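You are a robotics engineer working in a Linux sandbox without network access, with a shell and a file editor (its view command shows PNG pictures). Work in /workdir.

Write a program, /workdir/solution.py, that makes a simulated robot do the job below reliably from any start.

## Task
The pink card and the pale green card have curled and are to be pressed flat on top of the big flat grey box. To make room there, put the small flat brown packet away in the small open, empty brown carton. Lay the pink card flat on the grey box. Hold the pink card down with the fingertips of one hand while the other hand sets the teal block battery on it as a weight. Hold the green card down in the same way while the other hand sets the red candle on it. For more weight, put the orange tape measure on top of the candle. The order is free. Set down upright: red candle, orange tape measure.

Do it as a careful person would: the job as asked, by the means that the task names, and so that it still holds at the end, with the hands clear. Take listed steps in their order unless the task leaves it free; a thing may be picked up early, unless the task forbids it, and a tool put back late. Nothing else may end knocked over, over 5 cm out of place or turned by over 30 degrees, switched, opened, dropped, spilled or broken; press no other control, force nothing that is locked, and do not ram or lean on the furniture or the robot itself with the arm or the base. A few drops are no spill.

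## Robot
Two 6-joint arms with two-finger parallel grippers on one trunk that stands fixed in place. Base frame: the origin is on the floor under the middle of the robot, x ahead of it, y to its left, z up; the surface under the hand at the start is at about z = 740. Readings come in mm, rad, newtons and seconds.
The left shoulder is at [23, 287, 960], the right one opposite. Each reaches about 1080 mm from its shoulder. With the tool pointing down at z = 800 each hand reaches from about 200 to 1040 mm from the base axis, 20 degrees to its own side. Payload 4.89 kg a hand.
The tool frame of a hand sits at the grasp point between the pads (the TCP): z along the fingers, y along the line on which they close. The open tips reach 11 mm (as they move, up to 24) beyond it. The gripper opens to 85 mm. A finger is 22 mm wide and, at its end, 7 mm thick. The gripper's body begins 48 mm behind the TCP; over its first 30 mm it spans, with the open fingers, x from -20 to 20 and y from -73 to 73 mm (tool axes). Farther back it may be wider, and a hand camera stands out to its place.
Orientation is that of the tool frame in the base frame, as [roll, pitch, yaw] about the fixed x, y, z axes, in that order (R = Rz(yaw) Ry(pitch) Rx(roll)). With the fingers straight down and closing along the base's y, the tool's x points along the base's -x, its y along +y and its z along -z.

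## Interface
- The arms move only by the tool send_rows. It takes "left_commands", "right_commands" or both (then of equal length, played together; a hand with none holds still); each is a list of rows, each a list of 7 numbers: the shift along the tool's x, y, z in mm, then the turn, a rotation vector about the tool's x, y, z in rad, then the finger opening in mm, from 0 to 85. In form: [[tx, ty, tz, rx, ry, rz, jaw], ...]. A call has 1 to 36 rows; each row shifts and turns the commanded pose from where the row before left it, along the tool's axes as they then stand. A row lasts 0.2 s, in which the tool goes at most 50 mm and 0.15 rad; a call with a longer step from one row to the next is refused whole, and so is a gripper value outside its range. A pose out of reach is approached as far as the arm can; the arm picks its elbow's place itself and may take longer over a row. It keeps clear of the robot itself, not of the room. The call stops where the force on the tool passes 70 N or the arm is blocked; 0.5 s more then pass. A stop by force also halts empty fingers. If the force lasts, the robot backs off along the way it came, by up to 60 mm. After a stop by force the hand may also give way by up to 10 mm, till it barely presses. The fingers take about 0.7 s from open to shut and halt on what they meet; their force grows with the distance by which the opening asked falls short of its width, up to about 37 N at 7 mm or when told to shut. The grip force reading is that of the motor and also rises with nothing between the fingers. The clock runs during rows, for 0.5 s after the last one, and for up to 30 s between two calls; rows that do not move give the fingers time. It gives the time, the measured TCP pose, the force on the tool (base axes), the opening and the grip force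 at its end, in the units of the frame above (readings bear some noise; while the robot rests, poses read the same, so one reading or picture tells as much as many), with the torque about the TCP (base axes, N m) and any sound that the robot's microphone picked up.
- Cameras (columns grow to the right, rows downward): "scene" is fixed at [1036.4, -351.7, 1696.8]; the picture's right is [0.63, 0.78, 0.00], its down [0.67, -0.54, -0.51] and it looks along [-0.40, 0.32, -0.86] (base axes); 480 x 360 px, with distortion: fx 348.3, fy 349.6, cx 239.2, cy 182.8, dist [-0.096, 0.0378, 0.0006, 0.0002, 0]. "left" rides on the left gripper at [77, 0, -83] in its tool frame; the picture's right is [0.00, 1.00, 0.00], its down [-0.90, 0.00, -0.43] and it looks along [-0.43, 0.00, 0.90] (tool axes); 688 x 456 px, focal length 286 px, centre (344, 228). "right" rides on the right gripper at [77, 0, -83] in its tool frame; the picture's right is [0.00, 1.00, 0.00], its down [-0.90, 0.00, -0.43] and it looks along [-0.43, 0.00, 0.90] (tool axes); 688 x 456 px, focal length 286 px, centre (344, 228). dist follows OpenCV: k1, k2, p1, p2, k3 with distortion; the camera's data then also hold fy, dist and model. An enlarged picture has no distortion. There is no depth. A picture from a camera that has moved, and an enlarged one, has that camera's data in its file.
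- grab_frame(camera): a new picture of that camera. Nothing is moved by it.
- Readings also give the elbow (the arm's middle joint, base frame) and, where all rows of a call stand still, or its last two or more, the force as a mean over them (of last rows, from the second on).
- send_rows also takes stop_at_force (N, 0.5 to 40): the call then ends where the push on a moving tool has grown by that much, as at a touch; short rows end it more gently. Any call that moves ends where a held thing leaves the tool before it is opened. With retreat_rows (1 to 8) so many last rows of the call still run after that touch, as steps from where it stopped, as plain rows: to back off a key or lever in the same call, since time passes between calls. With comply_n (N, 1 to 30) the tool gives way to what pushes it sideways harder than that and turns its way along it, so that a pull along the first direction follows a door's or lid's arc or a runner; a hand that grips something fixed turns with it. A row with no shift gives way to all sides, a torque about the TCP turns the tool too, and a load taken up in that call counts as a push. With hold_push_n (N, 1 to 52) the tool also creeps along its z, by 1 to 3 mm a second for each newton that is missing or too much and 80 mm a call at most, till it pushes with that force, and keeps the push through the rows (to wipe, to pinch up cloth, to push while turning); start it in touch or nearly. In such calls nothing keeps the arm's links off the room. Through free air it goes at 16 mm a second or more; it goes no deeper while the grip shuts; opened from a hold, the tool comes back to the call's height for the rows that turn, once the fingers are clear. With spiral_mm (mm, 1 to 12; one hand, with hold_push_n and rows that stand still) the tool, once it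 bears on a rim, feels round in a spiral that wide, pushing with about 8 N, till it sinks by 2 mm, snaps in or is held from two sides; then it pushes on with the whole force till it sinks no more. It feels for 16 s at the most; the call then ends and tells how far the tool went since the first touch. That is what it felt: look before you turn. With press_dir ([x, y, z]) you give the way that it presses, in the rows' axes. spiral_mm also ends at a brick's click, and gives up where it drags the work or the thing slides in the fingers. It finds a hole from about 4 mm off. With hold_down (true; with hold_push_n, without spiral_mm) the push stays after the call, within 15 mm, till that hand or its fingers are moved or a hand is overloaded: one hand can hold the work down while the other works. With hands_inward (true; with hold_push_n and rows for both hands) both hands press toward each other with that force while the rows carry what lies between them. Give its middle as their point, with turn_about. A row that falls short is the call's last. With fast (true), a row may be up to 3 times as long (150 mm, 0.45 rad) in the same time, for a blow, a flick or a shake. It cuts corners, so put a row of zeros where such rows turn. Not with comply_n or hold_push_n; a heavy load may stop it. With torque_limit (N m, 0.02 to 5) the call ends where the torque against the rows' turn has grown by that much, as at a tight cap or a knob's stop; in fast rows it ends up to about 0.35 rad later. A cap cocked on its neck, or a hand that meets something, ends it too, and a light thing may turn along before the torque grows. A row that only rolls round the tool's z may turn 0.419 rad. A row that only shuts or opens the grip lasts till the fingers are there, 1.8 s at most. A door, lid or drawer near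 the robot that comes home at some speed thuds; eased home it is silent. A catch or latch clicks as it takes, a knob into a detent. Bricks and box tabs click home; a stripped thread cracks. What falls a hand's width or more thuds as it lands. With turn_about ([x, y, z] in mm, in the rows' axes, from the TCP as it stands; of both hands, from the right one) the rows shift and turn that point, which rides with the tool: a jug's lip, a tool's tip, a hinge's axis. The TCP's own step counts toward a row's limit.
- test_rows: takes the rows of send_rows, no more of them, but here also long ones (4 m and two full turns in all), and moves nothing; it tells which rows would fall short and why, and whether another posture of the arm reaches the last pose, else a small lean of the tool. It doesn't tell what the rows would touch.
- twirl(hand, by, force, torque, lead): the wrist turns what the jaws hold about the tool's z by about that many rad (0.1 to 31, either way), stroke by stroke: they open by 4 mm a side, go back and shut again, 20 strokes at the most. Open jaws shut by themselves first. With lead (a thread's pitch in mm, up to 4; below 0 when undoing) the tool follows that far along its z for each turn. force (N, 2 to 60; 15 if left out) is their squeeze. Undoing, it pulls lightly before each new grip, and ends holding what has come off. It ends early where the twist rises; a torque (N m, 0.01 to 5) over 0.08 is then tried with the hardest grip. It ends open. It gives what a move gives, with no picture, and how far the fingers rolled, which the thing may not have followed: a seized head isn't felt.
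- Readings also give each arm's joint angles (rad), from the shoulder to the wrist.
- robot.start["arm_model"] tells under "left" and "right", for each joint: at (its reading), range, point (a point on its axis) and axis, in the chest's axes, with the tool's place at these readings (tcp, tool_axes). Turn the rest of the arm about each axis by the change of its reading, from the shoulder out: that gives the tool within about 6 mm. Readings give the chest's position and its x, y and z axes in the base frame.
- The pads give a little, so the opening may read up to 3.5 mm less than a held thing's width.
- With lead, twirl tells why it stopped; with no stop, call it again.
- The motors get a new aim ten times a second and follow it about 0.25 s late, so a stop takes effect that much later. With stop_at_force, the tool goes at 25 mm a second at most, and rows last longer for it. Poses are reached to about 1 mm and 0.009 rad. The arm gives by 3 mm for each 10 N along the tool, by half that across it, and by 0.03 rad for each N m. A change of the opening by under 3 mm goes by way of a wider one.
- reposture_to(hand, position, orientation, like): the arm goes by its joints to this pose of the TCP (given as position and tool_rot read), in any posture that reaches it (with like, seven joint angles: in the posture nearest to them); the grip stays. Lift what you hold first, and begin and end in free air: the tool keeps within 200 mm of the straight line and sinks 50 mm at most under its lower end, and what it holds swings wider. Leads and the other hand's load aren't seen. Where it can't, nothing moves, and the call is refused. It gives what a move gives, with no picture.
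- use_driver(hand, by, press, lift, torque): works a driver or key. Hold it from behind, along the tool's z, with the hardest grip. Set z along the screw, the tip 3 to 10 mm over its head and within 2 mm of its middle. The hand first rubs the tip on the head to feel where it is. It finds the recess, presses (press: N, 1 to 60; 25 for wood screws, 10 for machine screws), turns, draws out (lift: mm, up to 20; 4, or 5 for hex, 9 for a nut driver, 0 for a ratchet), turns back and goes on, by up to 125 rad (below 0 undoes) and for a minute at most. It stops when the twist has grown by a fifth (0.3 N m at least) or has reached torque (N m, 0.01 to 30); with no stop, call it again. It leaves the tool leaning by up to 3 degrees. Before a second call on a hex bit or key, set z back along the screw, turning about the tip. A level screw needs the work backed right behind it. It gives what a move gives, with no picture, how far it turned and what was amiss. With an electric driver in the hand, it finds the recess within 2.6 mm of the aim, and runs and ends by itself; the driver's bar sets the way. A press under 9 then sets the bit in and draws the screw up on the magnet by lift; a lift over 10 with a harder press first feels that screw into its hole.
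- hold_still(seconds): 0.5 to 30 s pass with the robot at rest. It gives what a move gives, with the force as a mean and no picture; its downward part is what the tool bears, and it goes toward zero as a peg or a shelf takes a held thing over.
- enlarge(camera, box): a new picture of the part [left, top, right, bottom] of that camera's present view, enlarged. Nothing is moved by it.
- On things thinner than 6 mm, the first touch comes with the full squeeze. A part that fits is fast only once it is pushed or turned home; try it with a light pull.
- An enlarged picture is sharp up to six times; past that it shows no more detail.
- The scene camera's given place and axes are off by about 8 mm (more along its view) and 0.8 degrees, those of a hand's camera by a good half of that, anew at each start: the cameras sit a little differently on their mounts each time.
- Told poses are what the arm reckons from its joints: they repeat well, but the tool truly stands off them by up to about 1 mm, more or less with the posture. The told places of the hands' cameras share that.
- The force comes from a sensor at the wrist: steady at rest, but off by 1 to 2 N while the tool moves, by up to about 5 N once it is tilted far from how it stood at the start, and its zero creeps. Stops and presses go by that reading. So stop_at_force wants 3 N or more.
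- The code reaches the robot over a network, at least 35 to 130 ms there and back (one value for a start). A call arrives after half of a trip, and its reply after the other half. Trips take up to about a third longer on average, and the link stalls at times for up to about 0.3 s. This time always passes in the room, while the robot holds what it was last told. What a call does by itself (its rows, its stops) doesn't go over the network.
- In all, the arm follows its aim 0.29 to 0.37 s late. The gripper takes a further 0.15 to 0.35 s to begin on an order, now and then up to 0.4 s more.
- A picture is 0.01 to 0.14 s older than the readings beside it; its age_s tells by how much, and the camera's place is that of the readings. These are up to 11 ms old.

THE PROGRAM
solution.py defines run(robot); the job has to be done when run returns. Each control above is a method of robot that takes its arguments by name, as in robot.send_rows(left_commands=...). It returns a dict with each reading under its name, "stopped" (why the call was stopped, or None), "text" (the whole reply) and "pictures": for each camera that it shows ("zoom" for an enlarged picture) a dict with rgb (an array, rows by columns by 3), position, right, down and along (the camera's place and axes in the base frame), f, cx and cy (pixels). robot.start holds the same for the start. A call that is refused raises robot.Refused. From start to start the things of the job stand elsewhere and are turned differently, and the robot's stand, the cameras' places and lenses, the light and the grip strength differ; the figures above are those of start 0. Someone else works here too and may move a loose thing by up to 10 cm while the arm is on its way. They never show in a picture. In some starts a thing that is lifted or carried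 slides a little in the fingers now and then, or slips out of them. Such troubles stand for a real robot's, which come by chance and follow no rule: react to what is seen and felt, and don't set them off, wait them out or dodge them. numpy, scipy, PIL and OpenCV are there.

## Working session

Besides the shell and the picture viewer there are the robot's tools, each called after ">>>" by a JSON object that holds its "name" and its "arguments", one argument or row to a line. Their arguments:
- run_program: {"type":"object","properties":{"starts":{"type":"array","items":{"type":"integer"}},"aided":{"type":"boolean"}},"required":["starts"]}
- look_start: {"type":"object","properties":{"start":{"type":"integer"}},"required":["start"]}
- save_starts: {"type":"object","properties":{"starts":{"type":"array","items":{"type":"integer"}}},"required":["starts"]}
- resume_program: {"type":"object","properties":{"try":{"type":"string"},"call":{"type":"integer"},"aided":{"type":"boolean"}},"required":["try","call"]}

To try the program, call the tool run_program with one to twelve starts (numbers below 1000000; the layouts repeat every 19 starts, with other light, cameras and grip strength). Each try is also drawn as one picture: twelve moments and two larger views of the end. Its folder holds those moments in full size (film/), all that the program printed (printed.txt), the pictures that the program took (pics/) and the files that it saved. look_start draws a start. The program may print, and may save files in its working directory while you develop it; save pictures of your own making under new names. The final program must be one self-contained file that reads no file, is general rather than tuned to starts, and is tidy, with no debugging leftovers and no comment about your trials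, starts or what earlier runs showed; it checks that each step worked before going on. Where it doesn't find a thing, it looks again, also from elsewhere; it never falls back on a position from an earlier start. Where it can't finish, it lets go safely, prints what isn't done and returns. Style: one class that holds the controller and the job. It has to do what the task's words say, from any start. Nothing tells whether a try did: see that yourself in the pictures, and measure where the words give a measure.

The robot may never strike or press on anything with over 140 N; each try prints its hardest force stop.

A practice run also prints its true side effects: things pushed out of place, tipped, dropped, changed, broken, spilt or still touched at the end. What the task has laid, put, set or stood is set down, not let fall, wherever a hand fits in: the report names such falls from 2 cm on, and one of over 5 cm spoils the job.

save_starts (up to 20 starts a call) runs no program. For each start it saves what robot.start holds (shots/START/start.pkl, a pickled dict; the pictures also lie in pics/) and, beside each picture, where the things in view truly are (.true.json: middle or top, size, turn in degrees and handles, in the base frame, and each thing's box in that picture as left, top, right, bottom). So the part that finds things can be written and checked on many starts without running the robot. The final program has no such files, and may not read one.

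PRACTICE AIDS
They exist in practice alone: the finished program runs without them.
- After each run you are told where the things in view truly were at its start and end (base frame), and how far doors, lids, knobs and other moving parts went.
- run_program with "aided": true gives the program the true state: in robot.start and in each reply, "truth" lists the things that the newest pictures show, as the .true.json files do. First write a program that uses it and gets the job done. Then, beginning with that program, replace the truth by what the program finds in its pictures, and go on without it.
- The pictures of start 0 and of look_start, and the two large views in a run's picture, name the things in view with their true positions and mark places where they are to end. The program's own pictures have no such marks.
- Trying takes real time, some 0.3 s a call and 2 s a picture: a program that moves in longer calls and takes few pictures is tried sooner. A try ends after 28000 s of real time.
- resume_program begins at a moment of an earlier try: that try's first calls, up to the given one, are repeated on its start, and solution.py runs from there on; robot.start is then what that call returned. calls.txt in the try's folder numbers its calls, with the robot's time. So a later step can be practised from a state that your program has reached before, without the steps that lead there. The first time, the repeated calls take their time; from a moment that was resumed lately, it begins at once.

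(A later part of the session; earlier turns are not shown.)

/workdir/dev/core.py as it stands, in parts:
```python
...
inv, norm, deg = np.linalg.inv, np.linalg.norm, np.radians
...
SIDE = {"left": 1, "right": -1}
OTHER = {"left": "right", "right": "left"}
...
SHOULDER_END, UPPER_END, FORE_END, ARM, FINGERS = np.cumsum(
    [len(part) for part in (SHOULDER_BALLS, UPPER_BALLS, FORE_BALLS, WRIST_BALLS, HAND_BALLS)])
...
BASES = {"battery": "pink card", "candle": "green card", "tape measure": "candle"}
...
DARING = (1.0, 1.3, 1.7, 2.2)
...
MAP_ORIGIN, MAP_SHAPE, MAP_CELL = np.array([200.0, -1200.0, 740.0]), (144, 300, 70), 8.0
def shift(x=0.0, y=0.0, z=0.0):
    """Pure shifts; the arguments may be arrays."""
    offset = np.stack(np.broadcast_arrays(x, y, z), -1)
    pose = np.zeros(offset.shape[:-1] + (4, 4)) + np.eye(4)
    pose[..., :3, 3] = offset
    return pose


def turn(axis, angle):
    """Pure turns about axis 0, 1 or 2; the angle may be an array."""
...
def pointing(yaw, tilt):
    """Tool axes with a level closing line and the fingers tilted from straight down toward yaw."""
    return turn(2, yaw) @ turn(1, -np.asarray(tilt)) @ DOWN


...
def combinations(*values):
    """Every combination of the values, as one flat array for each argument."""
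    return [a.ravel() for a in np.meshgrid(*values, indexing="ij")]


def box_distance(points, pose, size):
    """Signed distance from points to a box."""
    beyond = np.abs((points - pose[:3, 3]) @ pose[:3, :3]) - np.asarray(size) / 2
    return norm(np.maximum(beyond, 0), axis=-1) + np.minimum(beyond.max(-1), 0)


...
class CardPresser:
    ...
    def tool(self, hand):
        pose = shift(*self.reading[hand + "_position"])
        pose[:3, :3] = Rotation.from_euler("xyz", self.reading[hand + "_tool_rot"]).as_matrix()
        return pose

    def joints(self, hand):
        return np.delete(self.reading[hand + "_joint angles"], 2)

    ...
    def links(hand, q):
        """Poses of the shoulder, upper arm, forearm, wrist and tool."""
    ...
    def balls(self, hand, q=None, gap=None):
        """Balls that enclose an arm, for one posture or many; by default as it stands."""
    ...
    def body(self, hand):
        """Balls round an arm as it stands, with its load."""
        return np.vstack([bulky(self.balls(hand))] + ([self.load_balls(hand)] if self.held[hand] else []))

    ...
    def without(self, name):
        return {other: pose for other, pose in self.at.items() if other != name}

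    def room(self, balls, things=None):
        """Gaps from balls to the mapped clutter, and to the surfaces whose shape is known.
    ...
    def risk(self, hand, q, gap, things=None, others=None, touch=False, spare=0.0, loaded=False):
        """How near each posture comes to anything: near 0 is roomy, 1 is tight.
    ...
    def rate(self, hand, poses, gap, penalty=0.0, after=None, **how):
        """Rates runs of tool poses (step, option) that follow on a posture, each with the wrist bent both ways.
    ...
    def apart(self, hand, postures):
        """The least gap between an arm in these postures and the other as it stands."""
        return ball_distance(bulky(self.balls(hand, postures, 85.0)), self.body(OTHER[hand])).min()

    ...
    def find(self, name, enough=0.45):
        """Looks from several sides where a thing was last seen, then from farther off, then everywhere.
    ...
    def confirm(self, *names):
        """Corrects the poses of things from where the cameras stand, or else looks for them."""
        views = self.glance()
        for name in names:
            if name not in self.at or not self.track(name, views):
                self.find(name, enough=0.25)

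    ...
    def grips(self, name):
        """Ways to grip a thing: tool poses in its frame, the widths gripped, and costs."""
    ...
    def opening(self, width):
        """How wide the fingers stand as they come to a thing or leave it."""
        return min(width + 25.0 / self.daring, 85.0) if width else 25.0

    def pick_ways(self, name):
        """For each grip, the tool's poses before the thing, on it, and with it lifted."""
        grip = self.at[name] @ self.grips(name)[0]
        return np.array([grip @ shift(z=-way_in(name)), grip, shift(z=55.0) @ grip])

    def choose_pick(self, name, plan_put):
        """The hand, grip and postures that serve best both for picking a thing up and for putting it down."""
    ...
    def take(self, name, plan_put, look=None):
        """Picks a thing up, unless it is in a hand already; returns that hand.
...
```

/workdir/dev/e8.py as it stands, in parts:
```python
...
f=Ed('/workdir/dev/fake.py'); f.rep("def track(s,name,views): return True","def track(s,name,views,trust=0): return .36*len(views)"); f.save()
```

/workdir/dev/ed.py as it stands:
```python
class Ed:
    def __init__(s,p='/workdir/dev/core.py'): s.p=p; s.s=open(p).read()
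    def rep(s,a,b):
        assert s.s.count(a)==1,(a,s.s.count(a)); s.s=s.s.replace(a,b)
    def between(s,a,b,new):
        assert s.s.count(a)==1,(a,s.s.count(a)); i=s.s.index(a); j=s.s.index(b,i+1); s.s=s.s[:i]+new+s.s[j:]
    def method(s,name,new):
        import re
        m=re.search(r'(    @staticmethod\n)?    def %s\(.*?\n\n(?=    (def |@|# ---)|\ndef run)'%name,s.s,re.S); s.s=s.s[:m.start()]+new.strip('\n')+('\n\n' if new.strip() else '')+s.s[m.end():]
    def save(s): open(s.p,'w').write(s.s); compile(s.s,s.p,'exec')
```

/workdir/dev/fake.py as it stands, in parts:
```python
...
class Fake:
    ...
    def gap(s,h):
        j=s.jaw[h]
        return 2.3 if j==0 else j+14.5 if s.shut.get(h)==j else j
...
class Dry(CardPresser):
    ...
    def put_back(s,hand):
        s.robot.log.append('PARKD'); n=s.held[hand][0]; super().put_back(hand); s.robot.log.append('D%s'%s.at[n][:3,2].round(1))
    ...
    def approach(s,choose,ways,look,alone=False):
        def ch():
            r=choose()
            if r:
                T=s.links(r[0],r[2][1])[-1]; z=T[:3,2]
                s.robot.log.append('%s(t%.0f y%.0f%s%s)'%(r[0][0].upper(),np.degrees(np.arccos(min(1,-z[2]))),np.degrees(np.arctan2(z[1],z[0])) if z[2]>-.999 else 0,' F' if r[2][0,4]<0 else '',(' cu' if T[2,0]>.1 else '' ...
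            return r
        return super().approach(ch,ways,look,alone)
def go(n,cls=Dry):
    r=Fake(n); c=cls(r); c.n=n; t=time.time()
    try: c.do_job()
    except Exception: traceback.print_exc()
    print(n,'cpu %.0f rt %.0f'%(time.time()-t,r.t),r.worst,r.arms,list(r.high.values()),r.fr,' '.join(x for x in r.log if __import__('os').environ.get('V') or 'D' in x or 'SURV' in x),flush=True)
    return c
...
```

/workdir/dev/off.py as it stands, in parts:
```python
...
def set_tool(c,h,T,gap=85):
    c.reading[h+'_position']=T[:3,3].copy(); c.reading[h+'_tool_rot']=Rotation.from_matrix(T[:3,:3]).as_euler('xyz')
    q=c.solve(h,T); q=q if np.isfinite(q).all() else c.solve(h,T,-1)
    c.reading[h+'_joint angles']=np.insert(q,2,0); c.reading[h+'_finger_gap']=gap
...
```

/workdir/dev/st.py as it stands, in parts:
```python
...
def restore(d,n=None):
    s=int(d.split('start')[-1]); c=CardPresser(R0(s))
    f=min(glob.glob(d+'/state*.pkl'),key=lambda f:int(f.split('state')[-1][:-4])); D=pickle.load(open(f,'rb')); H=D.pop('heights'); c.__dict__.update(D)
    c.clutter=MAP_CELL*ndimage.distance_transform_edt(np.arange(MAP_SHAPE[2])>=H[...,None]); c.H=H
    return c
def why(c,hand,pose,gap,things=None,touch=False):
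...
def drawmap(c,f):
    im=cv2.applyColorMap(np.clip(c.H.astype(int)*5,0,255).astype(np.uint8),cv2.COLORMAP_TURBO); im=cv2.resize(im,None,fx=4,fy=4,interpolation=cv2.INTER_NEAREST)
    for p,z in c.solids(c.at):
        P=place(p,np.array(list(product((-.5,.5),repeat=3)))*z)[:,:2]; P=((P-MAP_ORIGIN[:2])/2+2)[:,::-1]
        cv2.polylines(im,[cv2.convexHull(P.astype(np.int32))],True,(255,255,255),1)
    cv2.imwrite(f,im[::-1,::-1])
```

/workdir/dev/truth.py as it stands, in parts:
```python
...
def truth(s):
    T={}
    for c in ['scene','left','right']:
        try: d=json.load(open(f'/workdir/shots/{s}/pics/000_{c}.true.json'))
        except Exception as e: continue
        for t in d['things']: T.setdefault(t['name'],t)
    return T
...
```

```bash
cd /workdir/dev; cat truth.py; cat > r46.py <<'E'
from st import *
for d,h,q in (('../runs/010_start46','right',[0.792,1.159,0.728,2.578,2.133,-2.576]),('../runs/010_start49','left',[0.084,0.97,0.995,1.58,2.098,-0.859])):
    c=restore(d); s=int(d.split('start')[-1]); T=truth(s%19)
    for n,t in T.items():
        if 'tower' in n or 'sewing' in n: print(n,{k:v for k,v in t.items() if k in('centre','size','yaw','top','tilt')})
    b=c.balls(h,np.array(q),0.); cl,kn=c.room(b)
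    for i in range(SHOULDER_END+5,ARM+4): print(i-UPPER_END,b[i].round(),cl[i].round(),kn[i].round())
    print('risk',c.risk(h,np.array([q]),0.),c.risk(h,np.array([q]),0.,spare=7))
    drawmap(c,'/tmp/map%d.png'%s)
E
python3 r46.py
```

```text
import json,pickle,glob
def truth(s):
    T={}
    for c in ['scene','left','right']:
        try: d=json.load(open(f'/workdir/shots/{s}/pics/000_{c}.true.json'))
        except Exception as e: continue
        for t in d['things']: T.setdefault(t['name'],t)
    return T
def start(s): return pickle.load(open(f'/workdir/shots/{s}/start.pkl','rb'))
if __name__=='__main__':
    for s in range(19):
        T=truth(s); d=start(s)
        print('==',s,d['left_position'],d['left_tool_rot'],d['right_position'],d['right_tool_rot'],d['chest position'],d['pictures']['scene']['position'])
        for n in sorted(T):
            t=T[n]
            if 'moves' in t and 'carton' not in n and 'tin' not in n: continue
            print('   ',n,t.get('centre',t.get('top')),t.get('size',''),t.get('yaw',''),t.get('tilt',''),t.get('foot_top_z',''),t.get('now',''))
computer tower disc tray {'centre': [476.0, -215.0, 1064.0]}
computer tower power button {'centre': [417.0, -216.0, 920.0]}
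sewing machine hand wheel {'centre': [615.0, 791.0, 980.0]}
-2 [ 227.  -37. 1130.   64.] 149.0 326.0
-1 [ 284.  -94. 1130.   60.] 79.0 330.0
0 [ 329. -138. 1130.   60.] 27.0 330.0
1 [ 366. -100. 1113.   45.] 17.0 328.0
2 [ 403.  -62. 1095.   45.] 24.0 310.0
3 [ 441.  -24. 1078.   45.] 59.0 293.0
4 [ 478.   14. 1060.   45.] 97.0 275.0
5 [ 516.   52. 1043.   45.] 135.0 65.0
6 [ 553.   89. 1026.   45.] 166.0 64.0
7 [ 604.  114. 1008.   46.] 170.0 87.0
8 [ 574.  143. 1008.   45.] 140.0 64.0
9 [ 538.  179. 1008.   43.] 111.0 52.0
10 [490. 207. 997.  46.] 83.0 46.0
11 [ 524.  241. 1037.   44.] 102.0 104.0
12 [ 540.  271. 1084.   46.] 148.0 298.0
13 [ 577.  272. 1052.   44.] 132.0 268.0
14 [ 612.  272. 1022.   44.] 132.0 238.0
15 [647. 273. 992.  44.] 145.0 208.0
risk [0.68] [0.95]
sewing machine hand wheel {'centre': [615.0, 391.0, 980.0]}
sewing machine winder spindle {'centre': [590.0, 454.0, 1046.0]}
sewing machine bobbin winder {'centre': [590.0, 462.0, 1043.0]}
sewing machine stitch dial {'centre': [537.0, 473.0, 980.0]}
sewing machine reverse button {'centre': [547.0, 431.0, 875.0]}
-2 [ 397.  241. 1200.   64.] 192.0 396.0
-1 [ 403.  321. 1200.   60.] 158.0 400.0
0 [ 409.  384. 1200.   60.] 134.0 400.0
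1 [ 460.  379. 1179.   45.] 100.0 394.0
2 [ 512.  375. 1157.   45.] 55.0 372.0
3 [ 563.  371. 1136.   45.] 26.0 351.0
4 [ 615.  366. 1114.   45.] 8.0 329.0
5 [ 666.  362. 1093.   45.] 5.0 308.0
6 [ 718.  358. 1071.   45.] 24.0 286.0
7 [ 771.  372. 1050.   46.] 55.0 264.0
8 [ 767.  330. 1050.   45.] 77.0 265.0
9 [ 763.  281. 1050.   43.] 100.0 267.0
10 [ 742.  228. 1056.   46.] 134.0 270.0
11 [ 800.  223. 1033.   44.] 88.0 249.0
12 [ 856.  209. 1027.   46.] 63.0 241.0
13 [843. 235. 988.  44.] 44.0 204.0
14 [829. 260. 950.  44.] 30.0 87.0
15 [817. 283. 914.  44.] 28.0 45.0
risk [12141.08] [964485.77]
```

```bash
cd /workdir/dev; cat > r49.py <<'E'
from st import *
d='../runs/010_start49'
c=restore(d); del c.at['packet']
c.at['pink card']=shift(857,157,831)@turn(2,deg(-138)); c.at['battery']=shift(864,161,841)
set_tool(c,'left',shift(866,162,910)@pointing(deg(41),0)); set_tool(c,'right',shift(815.9,119.4,874.8)@pointing(0.72,0.69))
for c.daring in DARING:
    ch=c.choose_pick('candle',partial(c.plan_weighting,'candle'))
    print(c.daring,ch and (ch[0],ch[2][1]), ch and [c.risk(ch[0],q[None],80.,c.without('candle')) for q in ch[2]])
    ways=c.pick_ways('candle')
    for h in SIDE: print('  ',h,[round(r[0],1) for r in c.rate(h,ways,80.,c.grips('candle')[2],things=c.without('candle'))[:5]])
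print(c.at['green card'][:3,3])
H=c.H.astype(int)*8+740-8
xs=np.arange(520,720,16); ys=np.arange(340,500,8)
print('    ',ys)
for x in xs: print(x,H[int((x-200)/8),((ys+1200)/8).astype(int)])
E
python3 r49.py; ls ../runs/010_start49/film
```

```text
1.0 None None
   left []
   right [np.float64(1.9), np.float64(2.0), np.float64(2.1), np.float64(2.2), np.float64(2.4)]
1.3 ('left', array([ 0.07,  0.97,  1.04,  1.61,  2.1 , -0.87])) [array([1.06]), array([1.47]), array([0.48])]
   left [np.float64(7.1), np.float64(8.0), np.float64(8.1), np.float64(8.2), np.float64(8.6)]
   right [np.float64(1.9), np.float64(2.0), np.float64(2.1), np.float64(2.2), np.float64(2.4)]
1.7 ('left', array([ 0.07,  0.97,  1.04,  1.61,  2.1 , -0.87])) [array([1.05]), array([1.1]), array([0.43])]
   left [np.float64(5.2), np.float64(5.6), np.float64(5.8), np.float64(5.9), np.float64(6.1)]
   right [np.float64(1.9), np.float64(2.0), np.float64(2.1), np.float64(2.2), np.float64(2.4)]
2.2 ('left', array([ 0.07,  0.97,  1.04,  1.61,  2.1 , -0.87])) [array([1.05]), array([0.95]), array([0.41])]
   left [np.float64(4.5), np.float64(4.9), np.float64(5.0), np.float64(5.2), np.float64(5.3)]
   right [np.float64(1.9), np.float64(2.0), np.float64(2.1), np.float64(2.2), np.float64(2.4)]
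[930.92  49.1  830.5 ]
     [340 348 356 364 372 380 388 396 404 412 420 428 436 444 452 460 468 476 484 492]
520 [732 732 732 732 732 732 732 732 732 732 732 732 732 732 972 980 980 980 988 988]
536 [ 732  732  732  732  732  732  732  732  796  796  812  820  812  980  980  996 1012 1012 1020 1012]
552 [ 732  732  732  732  732  732  732  804 1012 1020 1028 1036 1036 1036 1044 1044 1044 1044 1044 1044]
568 [ 732  732  732  732  732  732  732  732 1004 1028 1036 1036 1036 1036 1044 1044 1044 1044 1044 1044]
584 [ 732  732  732  732  988  988  988 1012 1020 1028 1036 1036 1044 1044 1052 1052 1052 1052 1052 1044]
600 [ 732  732  732  732  996 1012 1012 1020 1020 1028 1036 1036 1052 1052 1052 1052 1052 1060 1060 1052]
616 [ 732  732  732  732 1004 1020 1020 1028 1028 1028 1036 1036 1044 1044 1044 1044 1044 1044 1044 1052]
632 [ 732  732  732  732  732 1004 1012 1020 1020 1028 1036 1036 1044 1044 1044 1044 1044 1044 1044 1052]
648 [ 732  732  732  732  732  732  732  732 1012 1028 1036 1036 1044 1044 1044 1044 1044 1044 1044 1052]
664 [ 732  732  732  732  732  732  732  732 1020 1028 1036 1036 1044 1044 1044 1044 1044 1044 1044 1052]
680 [ 732  732  732  732  732  732  732  732  732  732 1020 1020 1028  732  732  732  732  732  732  732]
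696 [732 732 732 732 732 732 732 732 732 732 732 732 732 732 732 732 732 732 732 732]
712 [732 732 732 732 732 732 732 732 732 732 732 732 732 732 732 732 732 732 732 732]
00_0s.png
01_17s.png
02_54s.png
03_81s.png
04_99s.png
05_125s.png
06_157s.png
07_191s.png
08_243s.png
09_316s.png
10_377s.png
11_443s.png
```

```bash
cd /workdir/dev; python3 -c "
from truth import *
for s in range(19):
    T=truth(s)
    for n in ('computer tower','sewing machine'):
        if n in T: print(s,n,{k:v for k,v in T[n].items() if k not in ('name','box')})
" | head -8; cat > r46b.py <<'E'
from st import *
c=restore('../runs/010_start46')
H=c.H.astype(int)*8+740-8
xs=np.arange(392,480,8); ys=np.arange(-168,-88,8)
print('    ',ys)
for x in xs: print(x,H[int((x-200)/8),((ys+1200)/8).astype(int)])
E
python3 r46b.py; grep -l 'leant' ../runs/*/texts.txt; grep -oh 'the [a-z]* [a-z ]* leant on [a-z ]*, up to [0-9]* N' ../runs/*/texts.txt | sort | uniq -c
```

```text
2 computer tower {'centre': [677.0, -562.0, 928.0], 'size': [180.0, 416.0, 377.0], 'yaw': -89.0, 'tilt': 0, 'foot_top_z': [740.0, 1117.0]}
7 sewing machine {'centre': [594.0, 596.0, 908.0], 'size': [417.0, 163.0, 335.0], 'yaw': -86.0, 'tilt': 0, 'foot_top_z': [740.0, 1075.0]}
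     [-168 -160 -152 -144 -136 -128 -120 -112 -104  -96]
392 [732 732 732 732 732 732 732 732 732 732]
400 [732 732 732 732 732 732 732 732 732 732]
408 [732 732 732 732 732 732 732 732 732 732]
416 [1108 1108 1108 1108 1108  732  732  732  732  732]
424 [1116 1116 1116 1116 1108 1068  732  732  732  732]
432 [1116 1116 1116 1116 1108 1108  732  732  732  732]
440 [1116 1116 1116 1116 1116 1108  732  732  732  732]
448 [1116 1116 1116 1116 1116 1108  732  732  732  732]
456 [1116 1116 1116 1116 1116 1108  732  732  732  732]
464 [1116 1116 1116 1116 1116 1108  732  732  732  732]
472 [1116 1116 1116 1116 1116 1108  732  732  732  732]
../runs/006_start11/texts.txt
../runs/006_start8/texts.txt
../runs/008_start30/texts.txt
../runs/008_start33/texts.txt
../runs/010_start46/texts.txt
../runs/010_start49/texts.txt
      1 the left forearm leant on something, up to 16 N
      2 the left forearm leant on something, up to 24 N
      1 the left forearm leant on something, up to 26 N
      1 the left forearm leant on something, up to 33 N
      1 the left forearm leant on something, up to 4 N
      1 the left forearm leant on something, up to 41 N
      1 the left forearm leant on something, up to 42 N
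      1 the left forearm leant on something, up to 43 N
      1 the left forearm leant on something, up to 50 N
      3 the left forearm leant on something, up to 52 N
      1 the left forearm leant on something, up to 54 N
      2 the left forearm leant on something, up to 55 N
      1 the left forearm leant on something, up to 65 N
      1 the left forearm leant on something, up to 73 N
      1 the left forearm leant on something, up to 75 N
      1 the left forearm leant on something, up to 77 N
      2 the left forearm leant on something, up to 80 N
      1 the right forearm leant on something, up to 15 N
      1 the right forearm leant on something, up to 19 N
      1 the right forearm leant on something, up to 23 N
      2 the right forearm leant on something, up to 24 N
      1 the right forearm leant on something, up to 27 N
      1 the right forearm leant on something, up to 33 N
      1 the right forearm leant on something, up to 35 N
      1 the right forearm leant on something, up to 38 N
      5 the right forearm leant on something, up to 4 N
      1 the right forearm leant on something, up to 40 N
      3 the right forearm leant on something, up to 5 N
      5 the right forearm leant on something, up to 6 N
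      1 the right forearm leant on something, up to 7 N
      1 the right upper arm leant on something, up to 5 N
```

```bash
cd /workdir/dev; cat > lean.py <<'E'
from st import *
import re
for d in sorted(glob.glob('../runs/0*')):
    if not glob.glob(d+'/texts.txt') or not glob.glob(d+'/state*.pkl'): continue
    L=[l for l in open(d+'/texts.txt') if 'leant' in l]
    if not L: continue
    s=int(d.split('start')[-1]); c=restore(d); P=truth(s%19)['index card']['centre']
    tower=(shift(P[0]+192,P[1]-512,928.5)@turn(2,deg(-89)),(180,416,377)); sew=(shift(P[0]+159,P[1]+696,907.5)@turn(2,deg(-86)),(417,163,335)); mon=(shift(P[0]+535,P[1]-145,930)@turn(2,deg(-87)),(385,140,380))
    for l in L[:14]:
        m=re.search(r'the (left|right) ([a-z ]*) leant on ([a-z ]*), up to (\d+) N',l); h=m[1]
        q=np.delete(eval(re.search(h+r'_joint angles: (\[.*?\])',l)[1]),2)
        b=c.balls(h,q,0.)[SHOULDER_END+2:ARM]
        if 'forearm' in m[2]:
            b=np.vstack([b,np.linspace(b[UPPER_END-SHOULDER_END-1],b[UPPER_END-SHOULDER_END+4],30)])
        out=[]
        for n,o in (('tower',tower),('sew',sew),('mon',mon)):
            g=box_distance(b[:,:3],*o)-b[:,3]
            if g.min()<60: out.append('%s %.0f #%d %s'%(n,g.min(),g.argmin()+SHOULDER_END+2-UPPER_END,b[g.argmin()].round()))
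        c.daring=99; raw=c.room(b)[0].min(); c.daring=1
        print(d[8:],l.split()[0],m[1],m[2],m[4],'blocked' if 'blocked' in l else '',out,'map raw %.0f biased %.0f'%(raw,c.room(b)[0].min()))
E
python3 lean.py
```

```text
006_start11 125 left forearm 16  ['sew -22 #35 [ 690.  522. 1096.   45.]'] map raw 7 biased -31
006_start11 126 left forearm 33  ['sew -22 #35 [ 690.  522. 1096.   45.]'] map raw 6 biased -31
006_start11 127 left forearm 26  ['sew 16 #5 [ 690.  517. 1135.   45.]'] map raw 43 biased 3
006_start11 153 left forearm 4  ['sew 33 #11 [ 751.  392. 1121.   44.]'] map raw 63 biased 24
006_start11 164 left forearm 75 blocked ['sew -10 #34 [ 690.  507. 1109.   45.]'] map raw 18 biased -21
006_start11 207 left forearm 54  ['sew -22 #36 [ 690.  489. 1097.   45.]'] map raw 8 biased -29
006_start11 208 left forearm 73 blocked ['sew -21 #36 [ 688.  488. 1098.   45.]'] map raw 9 biased -29
006_start11 209 left forearm 24  ['sew 14 #37 [ 696.  492. 1132.   45.]'] map raw 43 biased 4
006_start11 224 left forearm 52  ['sew -20 #36 [ 687.  488. 1099.   45.]'] map raw 10 biased -28
006_start11 225 left forearm 52  ['sew 17 #37 [ 696.  489. 1136.   45.]'] map raw 45 biased 7
006_start11 226 left forearm 24  ['sew -20 #36 [ 689.  487. 1099.   45.]'] map raw 10 biased -28
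006_start11 241 left forearm 52  ['sew -22 #5 [ 688.  484. 1097.   45.]'] map raw 8 biased -30
006_start11 242 left forearm 65  ['sew -21 #36 [ 694.  485. 1096.   45.]'] map raw 9 biased -29
006_start11 243 left forearm 50  ['sew 7 #36 [ 695.  491. 1125.   45.]'] map raw 35 biased -4
006_start8 193 right forearm 23 blocked ['tower 6 #15 [ 385.  -87. 1128.   45.]'] map raw 20 biased 17
006_start8 196 right forearm 40 blocked ['tower 6 #15 [ 385.  -87. 1128.   45.]'] map raw 20 biased 17
006_start8 199 right forearm 19 blocked ['tower 7 #15 [ 385.  -86. 1127.   45.]'] map raw 20 biased 18
006_start8 202 right forearm 24 blocked ['tower 7 #15 [ 385.  -86. 1127.   45.]'] map raw 20 biased 18
006_start8 205 right forearm 7  ['tower 7 #15 [ 385.  -86. 1127.   45.]'] map raw 20 biased 18
006_start8 206 right forearm 4  ['tower 7 #15 [ 385.  -86. 1127.   45.]'] map raw 20 biased 18
006_start8 207 right forearm 4  ['tower 7 #15 [ 385.  -86. 1127.   45.]'] map raw 20 biased 18
006_start8 208 right forearm 4  ['tower 7 #15 [ 385.  -86. 1127.   45.]'] map raw 20 biased 18
006_start8 210 right forearm 4  ['tower 7 #15 [ 385.  -86. 1127.   45.]'] map raw 20 biased 18
006_start8 211 right forearm 6  ['tower 7 #15 [ 385.  -86. 1127.   45.]'] map raw 20 biased 18
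006_start8 213 right forearm 5  ['tower 7 #15 [ 385.  -86. 1127.   45.]'] map raw 20 biased 18
006_start8 217 right forearm 4  ['tower 7 #15 [ 385.  -86. 1127.   45.]'] map raw 20 biased 18
006_start8 219 right forearm 5  ['tower 7 #15 [ 385.  -86. 1127.   45.]'] map raw 20 biased 18
006_start8 222 right forearm 33 blocked ['tower 14 #14 [ 374.  -87. 1125.   45.]'] map raw 27 biased 25
008_start30 167 left forearm 77 blocked ['sew -10 #37 [ 683.  360. 1087.   45.]'] map raw 29 biased 4
008_start30 244 left forearm 42  ['sew -22 #36 [ 676.  371. 1082.   45.]'] map raw 17 biased -6
008_start30 245 left forearm 43  ['sew -22 #36 [ 675.  371. 1083.   45.]'] map raw 17 biased -5
008_start30 246 left forearm 41  ['sew -5 #39 [ 702.  377. 1109.   45.]'] map raw 36 biased 9
008_start33 64 right upper arm 5  [] map raw 184 biased 178
010_start46 112 right forearm 38 blocked ['tower 10 #14 [ 379.  -87. 1107.   45.]'] map raw 16 biased 16
010_start46 113 right forearm 15  ['tower 17 #1 [ 374.  -82. 1073.   45.]'] map raw 22 biased 22
010_start49 118 left forearm 80 blocked ['sew -11 #37 [ 682.  361. 1086.   45.]'] map raw 30 biased 3
```

```bash
cd /workdir/dev; cat fake.py all.sh
```

```text
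from off import *
import warnings; warnings.simplefilter("ignore")
import traceback
def room_points(src=16):
    M=pickle.load(open(f'/workdir/dev/M{src}.pkl','rb')); P=M['P']; P=P[P[:,2]>780]
    K=[(M['box']@shift(z=-45),BOX,26),(M['box'],(270,230,50),20)]+[(p,THINGS[n]['size'],26) for n,p in M['at'].items() if n!='pink card']
    for p,z,m in K: P=P[box_distance(P,p,z)>m]
    return P-true_poses(src)['pink card'][:3,3]*(1,1,0)
ROOM=None
class Fake:
    class Refused(Exception): pass
    def __init__(s,n):
        s.start=start(n%19); s.q={h:np.delete(s.start[h+'_joint angles'],2) for h in SIDE}; s.jaw={h:85. for h in SIDE}; s.t=0; s.c=None
        s.log=[]; s.shut={}; s.high={}; s.fr=99; s.worst=(999,); s.arms=(999,)
        cx,cy=true_poses(n)['pink card'][:2,3]
        s.obs=[(n_,shift(cx+x,cy+y,740+z[2]/2)@turn(2,deg(a)),z) for n_,x,y,z,a in [('tower',192,-512,(180,416,377),-89),('monitor',535,-145,(385,60,380),-87),('sewing',166,696,(400,126,305),-86),('tin',16,0,(88,88,103),0)]]
    def reply(s,stopped=None):
        r={'stopped':stopped}
        for h in SIDE:
            T=CardPresser.links(h,s.q[h])[-1]; r[h+'_position']=T[:3,3]; r[h+'_tool_rot']=Rotation.from_matrix(T[:3,:3]).as_euler('xyz')
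            r[h+'_joint angles']=np.insert(s.q[h],2,0); r[h+'_finger_gap']=s.gap(h)
        return r
    def gap(s,h):
        j=s.jaw[h]
        return 2.3 if j==0 else j+14.5 if s.shut.get(h)==j else j
    def check(s):
        B={h:s.c.balls(h,s.q[h],s.gap(h))[7:] for h in SIDE}
        for h in SIDE:
            for n,p,z in s.obs:
                d=(box_distance(B[h][:,:3],p,z)-B[h][:,3])
                if n=='tin': d=d+10
                b=B[h][d.argmin()]; s.worst=min(s.worst,(round(d.min()),n,h,int(d.argmin())+7,round(s.t))+((b[:3].round().tolist(),round(float(s.c.room(b[None])[0][0])) if s.c.clutter is not None else 0,[f.name for f in traceback.extract_stack()[3:-3]][-4:]) if d.min()<8 else ()))
        for h in SIDE:
            if s.c.held[h]:
                p=(CardPresser.links(h,s.q[h])[-1]@inv(s.c.held[h][1]))[:3,3]; n=s.c.held[h][0][:3]; s.high[n]=max(s.high.get(n,0),int(p[2]-740)); s.fr=min(s.fr,int(p[0]-s.c.front))
        d=ball_distance(B['left'],B['right']).min()
        if d<s.arms[0]: s.arms=(round(d),round(s.t),[f.name for f in traceback.extract_stack()[3:-4]][-4:] if d<8 else '')
    def send_rows(s,left_commands=None,right_commands=None,**o):
        for h,R in (('left',left_commands),('right',right_commands)):
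            if R is None: continue
            T=CardPresser.links(h,s.q[h])[-1]; assert len(R)<=36
            for r in R:
                r=np.array(r); assert norm(r[:3])<=50 and norm(r[3:6])<=.15,r
                T=T@screw(r[:6]); s.jaw[h]=r[6]
                Q=np.array([CardPresser.solve(h,T,f) for f in (1,-1)]); d=np.nan_to_num(np.abs(Q-s.q[h]).max(1),nan=99)
                if d.min()>.5: print('  JUMP',h,d,s.q[h]); return s.reply('short')
                s.q[h]=Q[d.argmin()]; s.t+=max(.2,norm(r[:3])/25 if 'stop_at_force' in o else 0); s.check()
        s.t+=.6; return s.reply()
    def hold_still(s,seconds): s.t+=seconds; return s.reply()
    def reposture_to(s,hand,position,orientation,like):
        s.q[hand]=np.delete(like,2); s.t+=2; s.log.append('REPOSTURE'); return s.reply()
class Dry(CardPresser):
    def survey(s):
        global ROOM
        if ROOM is None: ROOM=room_points(int(__import__("os").environ.get("SRC",16)))
        s.robot.c=s
        if s.clutter is not None: s.robot.log.append('RESURVEY'); s.look_round(); return
        T=true_poses(s.n); s.box=T.pop('box'); s.carton=T.pop('carton'); s.at=T; s.centre=T['pink card'][:2,3]+(0,100); s.front=min(p[0,3] for p in T.values())-20
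        P=ROOM+T['pink card'][:3,3]*(1,1,0); cells=(P-MAP_ORIGIN)/MAP_CELL
        if __import__('os').environ.get('LIE'):
            rng=np.random.default_rng(s.n); s.done={'packet'}; T.pop('packet'); g=T['green card']
            for k in range(99):
                p=s.box@shift(*rng.uniform(-60,60,2),1)@turn(2,rng.uniform(0,3))
                if min(box_distance(place(p,corners('pink card')),g,(127,76,1)).min(),box_distance(place(g,corners('pink card')),p,(127,76,1)).min(),norm(p[:2,3]-g[:2,3])-100)>10: break
            T['pink card']=p; c0=true_poses(s.n)['pink card']
            for n in BASES:
                ax,h,_=[r for r in s.rests(n) if not r[2]][rng.integers(1,2 if n=='candle' else 3)]
                T[n]=shift(*T[n][:2,3],h)@turn(2,rng.uniform(0,7))@ax
            P=ROOM+c0[:3,3]*(1,1,0); cells=(P-MAP_ORIGIN)/MAP_CELL
        s.snap=lambda h:{'pose':s.tool(h)@CAM}
        s.look_round()
        s.build_map(P[((cells>(1,1,5))&(cells<np.subtract(MAP_SHAPE,(1,1,8)))).all(1)])
    def track(s,name,views,trust=0): return .36*len(views)
    def set_jaw(s,hand,opening):
        s.robot.shut[hand]=opening if opening<s.jaw[hand]-20 else None
        return super().set_jaw(hand,opening)
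    def put_back(s,hand):
        s.robot.log.append('PARKD'); n=s.held[hand][0]; super().put_back(hand); s.robot.log.append('D%s'%s.at[n][:3,2].round(1))
    def refit(s,pose,*a): return pose
    def check_grasp(s,*a): pass
    def touch_down(s,hand,goal,**k): s.line(hand,goal,4,stop_at_force=4); return 0.
    def approach(s,choose,ways,look,alone=False):
        def ch():
            r=choose()
            if r:
                T=s.links(r[0],r[2][1])[-1]; z=T[:3,2]
                s.robot.log.append('%s(t%.0f y%.0f%s%s)'%(r[0][0].upper(),np.degrees(np.arccos(min(1,-z[2]))),np.degrees(np.arctan2(z[1],z[0])) if z[2]>-.999 else 0,' F' if r[2][0,4]<0 else '',(' cu' if T[2,0]>.1 else '')+(' D%.1f'%s.daring if s.daring>1 else '')))
            return r
        return super().approach(ch,ways,look,alone)
def go(n,cls=Dry):
    r=Fake(n); c=cls(r); c.n=n; t=time.time()
    try: c.do_job()
    except Exception: traceback.print_exc()
    print(n,'cpu %.0f rt %.0f'%(time.time()-t,r.t),r.worst,r.arms,list(r.high.values()),r.fr,' '.join(x for x in r.log if __import__('os').environ.get('V') or 'D' in x or 'SURV' in x),flush=True)
    return c
if __name__=='__main__':
    for n in sys.argv[1:]: go(int(n))
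cd /workdir/dev; export OMP_NUM_THREADS=1
(python3 fake.py 0 1 2 3 4 5 6 7 8 9 > o1.txt 2>&1 & SRC=11 python3 fake.py 10 11 12 13 14 15 16 17 18 > o2.txt 2>&1; wait; cat o1.txt o2.txt | grep -v "job is done")
```

```bash
cd /workdir/dev; sed -i 's/    def refit(s,pose,\*a): return pose/    def track_box(s,*a): pass\n    def track_carton(s,*a): pass/' fake.py; sed -i "s/('sewing',166,696,(400,126,305),-86)/('sewing',166,696,(417,140,308),-86)/" fake.py
cat > /tmp/e2.py <<'E'
import sys; sys.path.insert(0,'/workdir/dev')
from ed import Ed
e=Ed()
e.rep('''[(0, -7, z, 45) for z in range(56, 350, 56)]''','''[(0, -7, z, 56 - z / 56) for z in range(56, 350, 56)]''')
e.rep('''balls[:, UPPER_END:FORE_END - 3]).min(1) - 24]''','''balls[:, UPPER_END:FORE_END - 3]).min(1) - 18]''')
e.rep('''        self.clutter = MAP_CELL * ndimage''','''        squared = np.where(heights * MAP_CELL > 220, ndimage.grey_dilation(heights, 9), -1)
        heights = np.maximum(heights, ndimage.grey_dilation(squared, 3))
        self.clutter = MAP_CELL * ndimage''')
e.rep('''        pose = self.carton
        for step in (30, 30, 20, 20, 10, 10, 10, 5, 5):
            pose = max((pose @ shift(x, y) @ turn(2, yaw / 200) for x, y, yaw in product((0, -step, step), repeat=3)), key=cover)
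''','''        pose = max(self.carton @ shift(*combinations(*[np.arange(-100, 101, 20)] * 2)), key=cover)
        for step in (12, 12, 12, 8, 8, 4, 4, 2, 2):
            x, y, yaw = combinations(*[(0, -step, step)] * 3)
            pose = max(pose @ shift(x, y) @ turn(2, yaw / 120), key=cover)
''')
e.save()
E
python3 /tmp/e2.py; python3 c3.py
```

```text
006_start1 [ 2 -2] y0  ;; [4 8] y0  0.17
006_start11 [-4  2] y0  ;; [-4  2] y0  0.16
006_start13 [-2 -6] y0  ;; [-2 -6] y0  ;; [-2  0] y0  0.12
006_start2 [-2  6] y0  ;; [-4  6] y0  ;; [-4  8] y0  0.17
006_start3 [-2 -4] y0  ;; [-2 -6] y0  ;; [ 2 -2] y-2  0.14
006_start4 [-4  2] y0 ['[ 7 -3] y0', '[ 6 -3] y0', '[ 6 -3] y-1'] ;; [-8  4] y0  0.13
006_start5 [-2 -4] y0  ;; [-2  4] y0  0.16
006_start8 [-2  4] y0  ;; [-2  2] y0  0.17
008_start23 [0 4] y0 ['[ 3 -9] y-1', '[ 3 -8] y0'] ;; [0 4] y0 ['[ 3 -8] y0', '[ 3 -8] y0', '[ 3 -8] y-1', '[ 3 -8] y-1'] ;; [-8  6] y0  0.17
008_start25 [-2 -2] y0  ;; [-6  2] y0  0.17
008_start26 [2 4] y0 ['[-1 -7] y-1', '[-1 -6] y0', '[-1 -6] y0'] ;; [2 6] y0  0.15
008_start27 [-2 -2] y0  ;; [-2 -4] y0  ;; [-18 -12] y0  0.14
008_start29 [-2 -2] y0  ;; [0 4] y0  0.15
008_start30  0.15
008_start31 [ 2 -3] y0 ['[1 5] y4'] ;; [2 2] y-2  0.17
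008_start33 [4 4] y0  ;; [4 4] y0  ;; [4 4] y0  0.19
008_start34 [ 0 -4] y0  ;; [0 4] y0  0.18
008_start35 [-2 -6] y-3  ;; [-6 -2] y0  0.17
008_start36 [0 4] y0  ;; [0 6] y0  0.18
008_start37 [4 4] y2  ;; [4 4] y1  ;; [2 6] y0  0.14
010_start38 [-3 -2] y0  ;; [-8 -4] y0  0.14
010_start39 [-3  2] y0  ;; [-8  4] y0  0.15
010_start40 [-4 -2] y0  ;; [-4  4] y0  0.14
010_start41 [ 1 -4] y0  ;; [ 2 -2] y0  0.16
010_start43 [-4  2] y0  ;; [0 4] y0  0.14
010_start45 [-24   3] y6  ;; [-22   2] y5  0.14
010_start46 [-4  2] y0  ;; [-2  4] y0  0.14
010_start47 [-4 -4] y0  ;; [-4 -4] y0 ['[-1  7] y0'] ;; [-8  4] y0  0.18
010_start49 [-2 -6] y0 ['[ 1 -1] y4'] ;; [-2 -6] y0 ['[ 2 -1] y4'] 0.18
010_start51 [-2 -2] y0  ;; [-2  2] y0  0.17
010_start52 [ 4 -4] y0  ;; [ 4 -2] y0  ;; [4 2] y-1  0.14
010_start54 [-4 -4] y0 ['[1 6] y0'] ;; [-4 -4] y0 ['[1 6] y0'] ;; [-8  4] y0  0.14
```

```bash
cd /workdir/dev; cat o1.txt o2.txt | grep -v "job is done" | cut -c1-200 | head -30; echo; bash all.sh | cut -c1-260
```

```text
0 cpu 7 rt 184 (17, 'sewing', 'left', 31, 49) (13, 104, '') [185, 193, 370] 20 
1 cpu 6 rt 166 (23, 'sewing', 'left', 40, 48) (13, 103, '') [150, 236, 270] -47 R(t82 y63 F cu D1.3)
there is no clear way to do the next step
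there is no clear way to do the next step
2 cpu 10 rt 211 (16, 'sewing', 'left', 24, 63) (31, 136, '') [184, 222, 368] 19 L(t37 y-48 D2.2) PARKD D[-1.  0. -0.]
there is no clear way to do the next step
there is no clear way to do the next step
3 cpu 6 rt 199 (8, 'sewing', 'left', 40, 47, [539.0, 431.0, 917.0], 12, ['approach', 'approach', 'travel', 'follow']) (34, 55, '') [159, 213, 240] 19 R(t8 y114 D2.2) PARKD D[-1.   0.1  0. ]
there is no clear way to do the next step
there is no clear way to do the next step
4 cpu 10 rt 201 (38, 'sewing', 'left', 58, 30) (9, 141, '') [184, 208, 373] 19 R(t30 y80 D2.2) PARKD D[-1.  0.  0.] R(t67 y103 cu D2.2)
there is no clear way to do the next step
there is no clear way to do the next step
there is no clear way to do the next step
there is no clear way to do the next step
there is no clear way to do the next step
there is no clear way to do the next step
Not in place: tape measure
5 cpu 6 rt 241 (12, 'sewing', 'left', 31, 80) (18, 114, '') [196, 277] 19 RESURVEY
6 cpu 6 rt 182 (17, 'sewing', 'left', 31, 49) (34, 57, '') [196, 322, 579] -18 R(t23 y-41 F cu D1.3)
7 cpu 8 rt 174 (5, 'sewing', 'right', 31, 75, [534.0, 370.0, 936.0], 12, ['approach', 'approach', 'travel', 'follow']) (26, 113, '') [194, 239, 268] -91 
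there is no clear way to do the next step
there is no clear way to do the next step
8 cpu 7 rt 216 (-12, 'sewing', 'left', 35, 67, [677.0, 803.0, 816.0], 1, ['work_on', 'weight_card', 'take', 'line']) (19, 141, '') [182, 273, 307] -3 L(t53 y67 cu D2.2) PARKD D[-1.  -0.2  0. ]
9 cpu 7 rt 177 (34, 'tower', 'right', 19, 107) (24, 103, '') [321, 224, 270] 19 R(t23 y-154 cu D1.3)
10 cpu 10 rt 181 (-4, 'tower', 'right', 12, 77, [450.0, -372.0, 1123.0], 3, ['weight_card', 'hold_down', 'touch_down', 'line']) (12, 107, '') [159, 361, 387] 19 L(t8 y-151 D1.3) R(t40 y113 D1.3) L(t83
there is no clear way to do the next step
there is no clear way to do the next step
11 cpu 9 rt 220 (10, 'sewing', 'left', 17, 67) (22, 165, '') [262, 454, 269] 19 L(t45 y102 cu D2.2) PARKD D[-0.8  0.6  0. ]
there is no clear way to do the next step

0 cpu 13 rt 237 (20, 'sewing', 'left', 31, 133) (34, 145, '') [186, 250, 249, 171, 240] 19 
there is no clear way for the right arm
1 cpu 37 rt 258 (23, 'sewing', 'left', 40, 168) (25, 203, '') [184, 168, 327, 327, 240] 19 
2 cpu 11 rt 245 (11, 'sewing', 'left', 31, 146) (32, 154, '') [221, 168, 301, 206, 240] 19 
3 cpu 12 rt 238 (26, 'sewing', 'left', 40, 145) (25, 105, '') [188, 166, 180, 222, 239] 20 
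there is no clear way for the right arm
4 cpu 38 rt 263 (22, 'sewing', 'left', 58, 148) (34, 176, '') [184, 168, 180, 230, 239] 19 
5 cpu 23 rt 251 (11, 'tower', 'right', 19, 208) (24, 153, '') [184, 167, 180, 230, 296] 20 R(t7 y97 D1.3)
6 cpu 13 rt 236 (18, 'sewing', 'left', 58, 125) (32, 147, '') [184, 168, 180, 171, 240] -15 
7 cpu 14 rt 225 (30, 'tin', 'left', 54, 81) (32, 145, '') [187, 168, 318, 171, 240] 19 
8 cpu 12 rt 268 (7, 'tower', 'right', 13, 187, [374.0, -81.0, 1071.0], -3, ['approach', 'approach', 'travel', 'follow']) (10, 210, '') [176, 212, 201, 407, 239] -1 L(t52 y97 cu D1.3) R(t50 y-9 cu D1.3) L(t52 y-114 cu D1.7)
9 cpu 13 rt 263 (25, 'tin', 'right', 51, 90) (33, 161, '') [188, 350, 374, 205, 240] -68 
10 cpu 15 rt 243 (24, 'sewing', 'left', 57, 126) (22, 154, '') [188, 168, 248, 193, 240] 19 
there is no clear way to do the next step
there is no clear way to do the next step
11 cpu 24 rt 309 (9, 'sewing', 'right', 35, 176) (21, 249, '') [187, 168, 303, 180, 240] 19 R(t45 y48 D2.2) PARKD D[0. 0. 1.]
12 cpu 17 rt 256 (8, 'sewing', 'right', 43, 157) (32, 138, '') [184, 168, 303, 194, 239] -19 
13 cpu 14 rt 266 (30, 'sewing', 'left', 31, 143) (15, 196, '') [188, 168, 303, 241, 291] 19 
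14 cpu 16 rt 233 (16, 'sewing', 'right', 43, 163) (27, 147, '') [180, 234, 202, 229, 240] -13 
15 cpu 12 rt 227 (30, 'tin', 'left', 54, 78) (32, 138, '') [184, 168, 305, 171, 239] 19 
16 cpu 29 rt 265 (14, 'sewing', 'left', 31, 139) (26, 212, '') [189, 399, 324, 330, 240] 19 R(t30 y87 D1.3)
17 cpu 16 rt 227 (27, 'sewing', 'left', 40, 126) (33, 136, '') [184, 168, 145, 206, 239] 19 
18 cpu 13 rt 226 (28, 'sewing', 'left', 40, 129) (25, 72, '') [184, 168, 304, 229, 240] 20 
```

```bash
cd /workdir/dev; cat > /tmp/e3.py <<'E'
import sys; sys.path.insert(0,'/workdir/dev')
from ed import Ed
e=Ed()
e.between('''    def take(self, name''','''        width = self.grips(name)[1][option]
''','''    def take(self, name, plan_put, look=None):
        """Picks a thing up, unless it is in a hand already; returns that hand.

        A weight that no single roomy grip can bring to its place is set aside first and gripped anew.
        """
        for hand, load in self.held.items():
            if load and load[0] == name:
                return hand
        if name not in self.at:
            self.find(name)
        self.daring = DARING[1]
        if name in BASES and not self.choose_pick(name, plan_put):
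            self.put_back(self.pick(name, partial(self.plan_put, name, partial(self.parking_ways, name, self.at[name]))))
            self.find(name)
        return self.pick(name, plan_put, look)

    def pick(self, name, plan_put, look=None):
        """Grips a thing in a way that suits where it is to go, and lifts it; returns the hand."""
        def choose():
            choice = self.choose_pick(name, plan_put)
            if choice:
                self.jaw[choice[0]] = self.opening(self.grips(name)[1][choice[1]])
            return choice

        hand, option, (before, grip, lifted) = self.approach(
            choose, lambda: self.pick_ways(name), look or (lambda *_: self.confirm(name)))
''')
e.save()
E
python3 /tmp/e3.py; cat > d1.py <<'E'
from fake import *
class D(Dry):
    def travel(s,hand,goal,then=(),alone=False):
        try: return super().travel(hand,goal,then,alone)
        except RuntimeError:
            print([f.name for f in traceback.extract_stack()][-6:],hand,alone,s.held[hand] and s.held[hand][0],s.daring)
            for q in (s.joints(hand),goal):
                print(q,s.links(hand,q)[-1][:3,3],s.risk(hand,q[None],s.gap(hand),others=s.body(OTHER[hand]),spare=7,loaded=bool(s.held[hand])),why(s,hand,s.links(hand,q)[-1],s.gap(hand))[int(q[4]<0)])
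            print('other',s.tool(OTHER[hand])[:3,3],s.apart(hand,goal[None]))
            raise
from st import why
for n in sys.argv[1:]: go(int(n),D)
E
(V=1 OMP_NUM_THREADS=1 python3 d1.py 1 > o1.txt & V=1 OMP_NUM_THREADS=1 python3 d1.py 4 > o2.txt; wait; cat o1.txt o2.txt)
```

```text
['lay_card', 'take', 'pick', 'approach', 'approach', 'travel'] right False None 1.0
[-0.58 -0.4   1.58  1.18  1.57  0.22] [ 380. -470. 1260.] [0.] q[-0.58 -0.4   1.58  1.18  1.57  0.22] slack 0.93 risk 0.00 clutter#0 149@[ 380. -470. 1520.   46.] known#-17 365@[  66. -259. 1155.   50.]
[-0.89  0.4   2.69  1.53  0.71  1.7 ] [ 322.7  -240.45  859.02] [0.18] q[-0.89  0.4   2.69  1.53  0.71  1.7 ] slack 0.08 risk 0.09 clutter#0 63@[ 277. -496.  860.   46.] known#7 41@[ 386. -347.  850.   23.]
other [ 480.  470. 1260.] 483.9463738901509
there is no clear way for the right arm
The job is done.
1 cpu 41 rt 258 (23, 'sewing', 'left', 40, 168) (25, 203, '') [184, 168, 327, 327, 240] 19 L(t40 y3 cu) L(t27 y-120) R(t90 y80) L(t86 y-40 F) L(t66 y-37 F) L(t8 y-86) R(t30 y46) L(t8 y-159) L(t0 y0) R(t40 y43) L(t0 y0) R(t8 y-120 cu) R(t8 y-57 cu)
['lay_card', 'take', 'pick', 'approach', 'approach', 'travel'] right False None 1.0
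[-0.58 -0.4   1.58  1.18  1.57  0.22] [ 380. -470. 1260.] [0.] q[-0.58 -0.4   1.58  1.18  1.57  0.22] slack 0.93 risk 0.00 clutter#0 149@[ 380. -470. 1520.   46.] known#-17 365@[  66. -259. 1155.   50.]
[-0.89  0.4   2.69  1.53  0.71  1.7 ] [ 322.7  -240.45  859.02] [0.18] q[-0.89  0.4   2.69  1.53  0.71  1.7 ] slack 0.08 risk 0.09 clutter#0 63@[ 277. -496.  860.   46.] known#7 41@[ 386. -347.  850.   23.]
other [ 480.  470. 1260.] 483.9463738901509
there is no clear way for the right arm
The job is done.
4 cpu 39 rt 263 (22, 'sewing', 'left', 58, 148) (34, 176, '') [184, 168, 180, 230, 239] 19 L(t40 y-2 cu) L(t27 y-120) R(t90 y80) L(t86 y-40 F) L(t66 y-42 F) L(t0 y0) R(t40 y111) L(t0 y0) R(t30 y74) L(t30 y-152) R(t30 y8) R(t0 y0) R(t0 y0)
```

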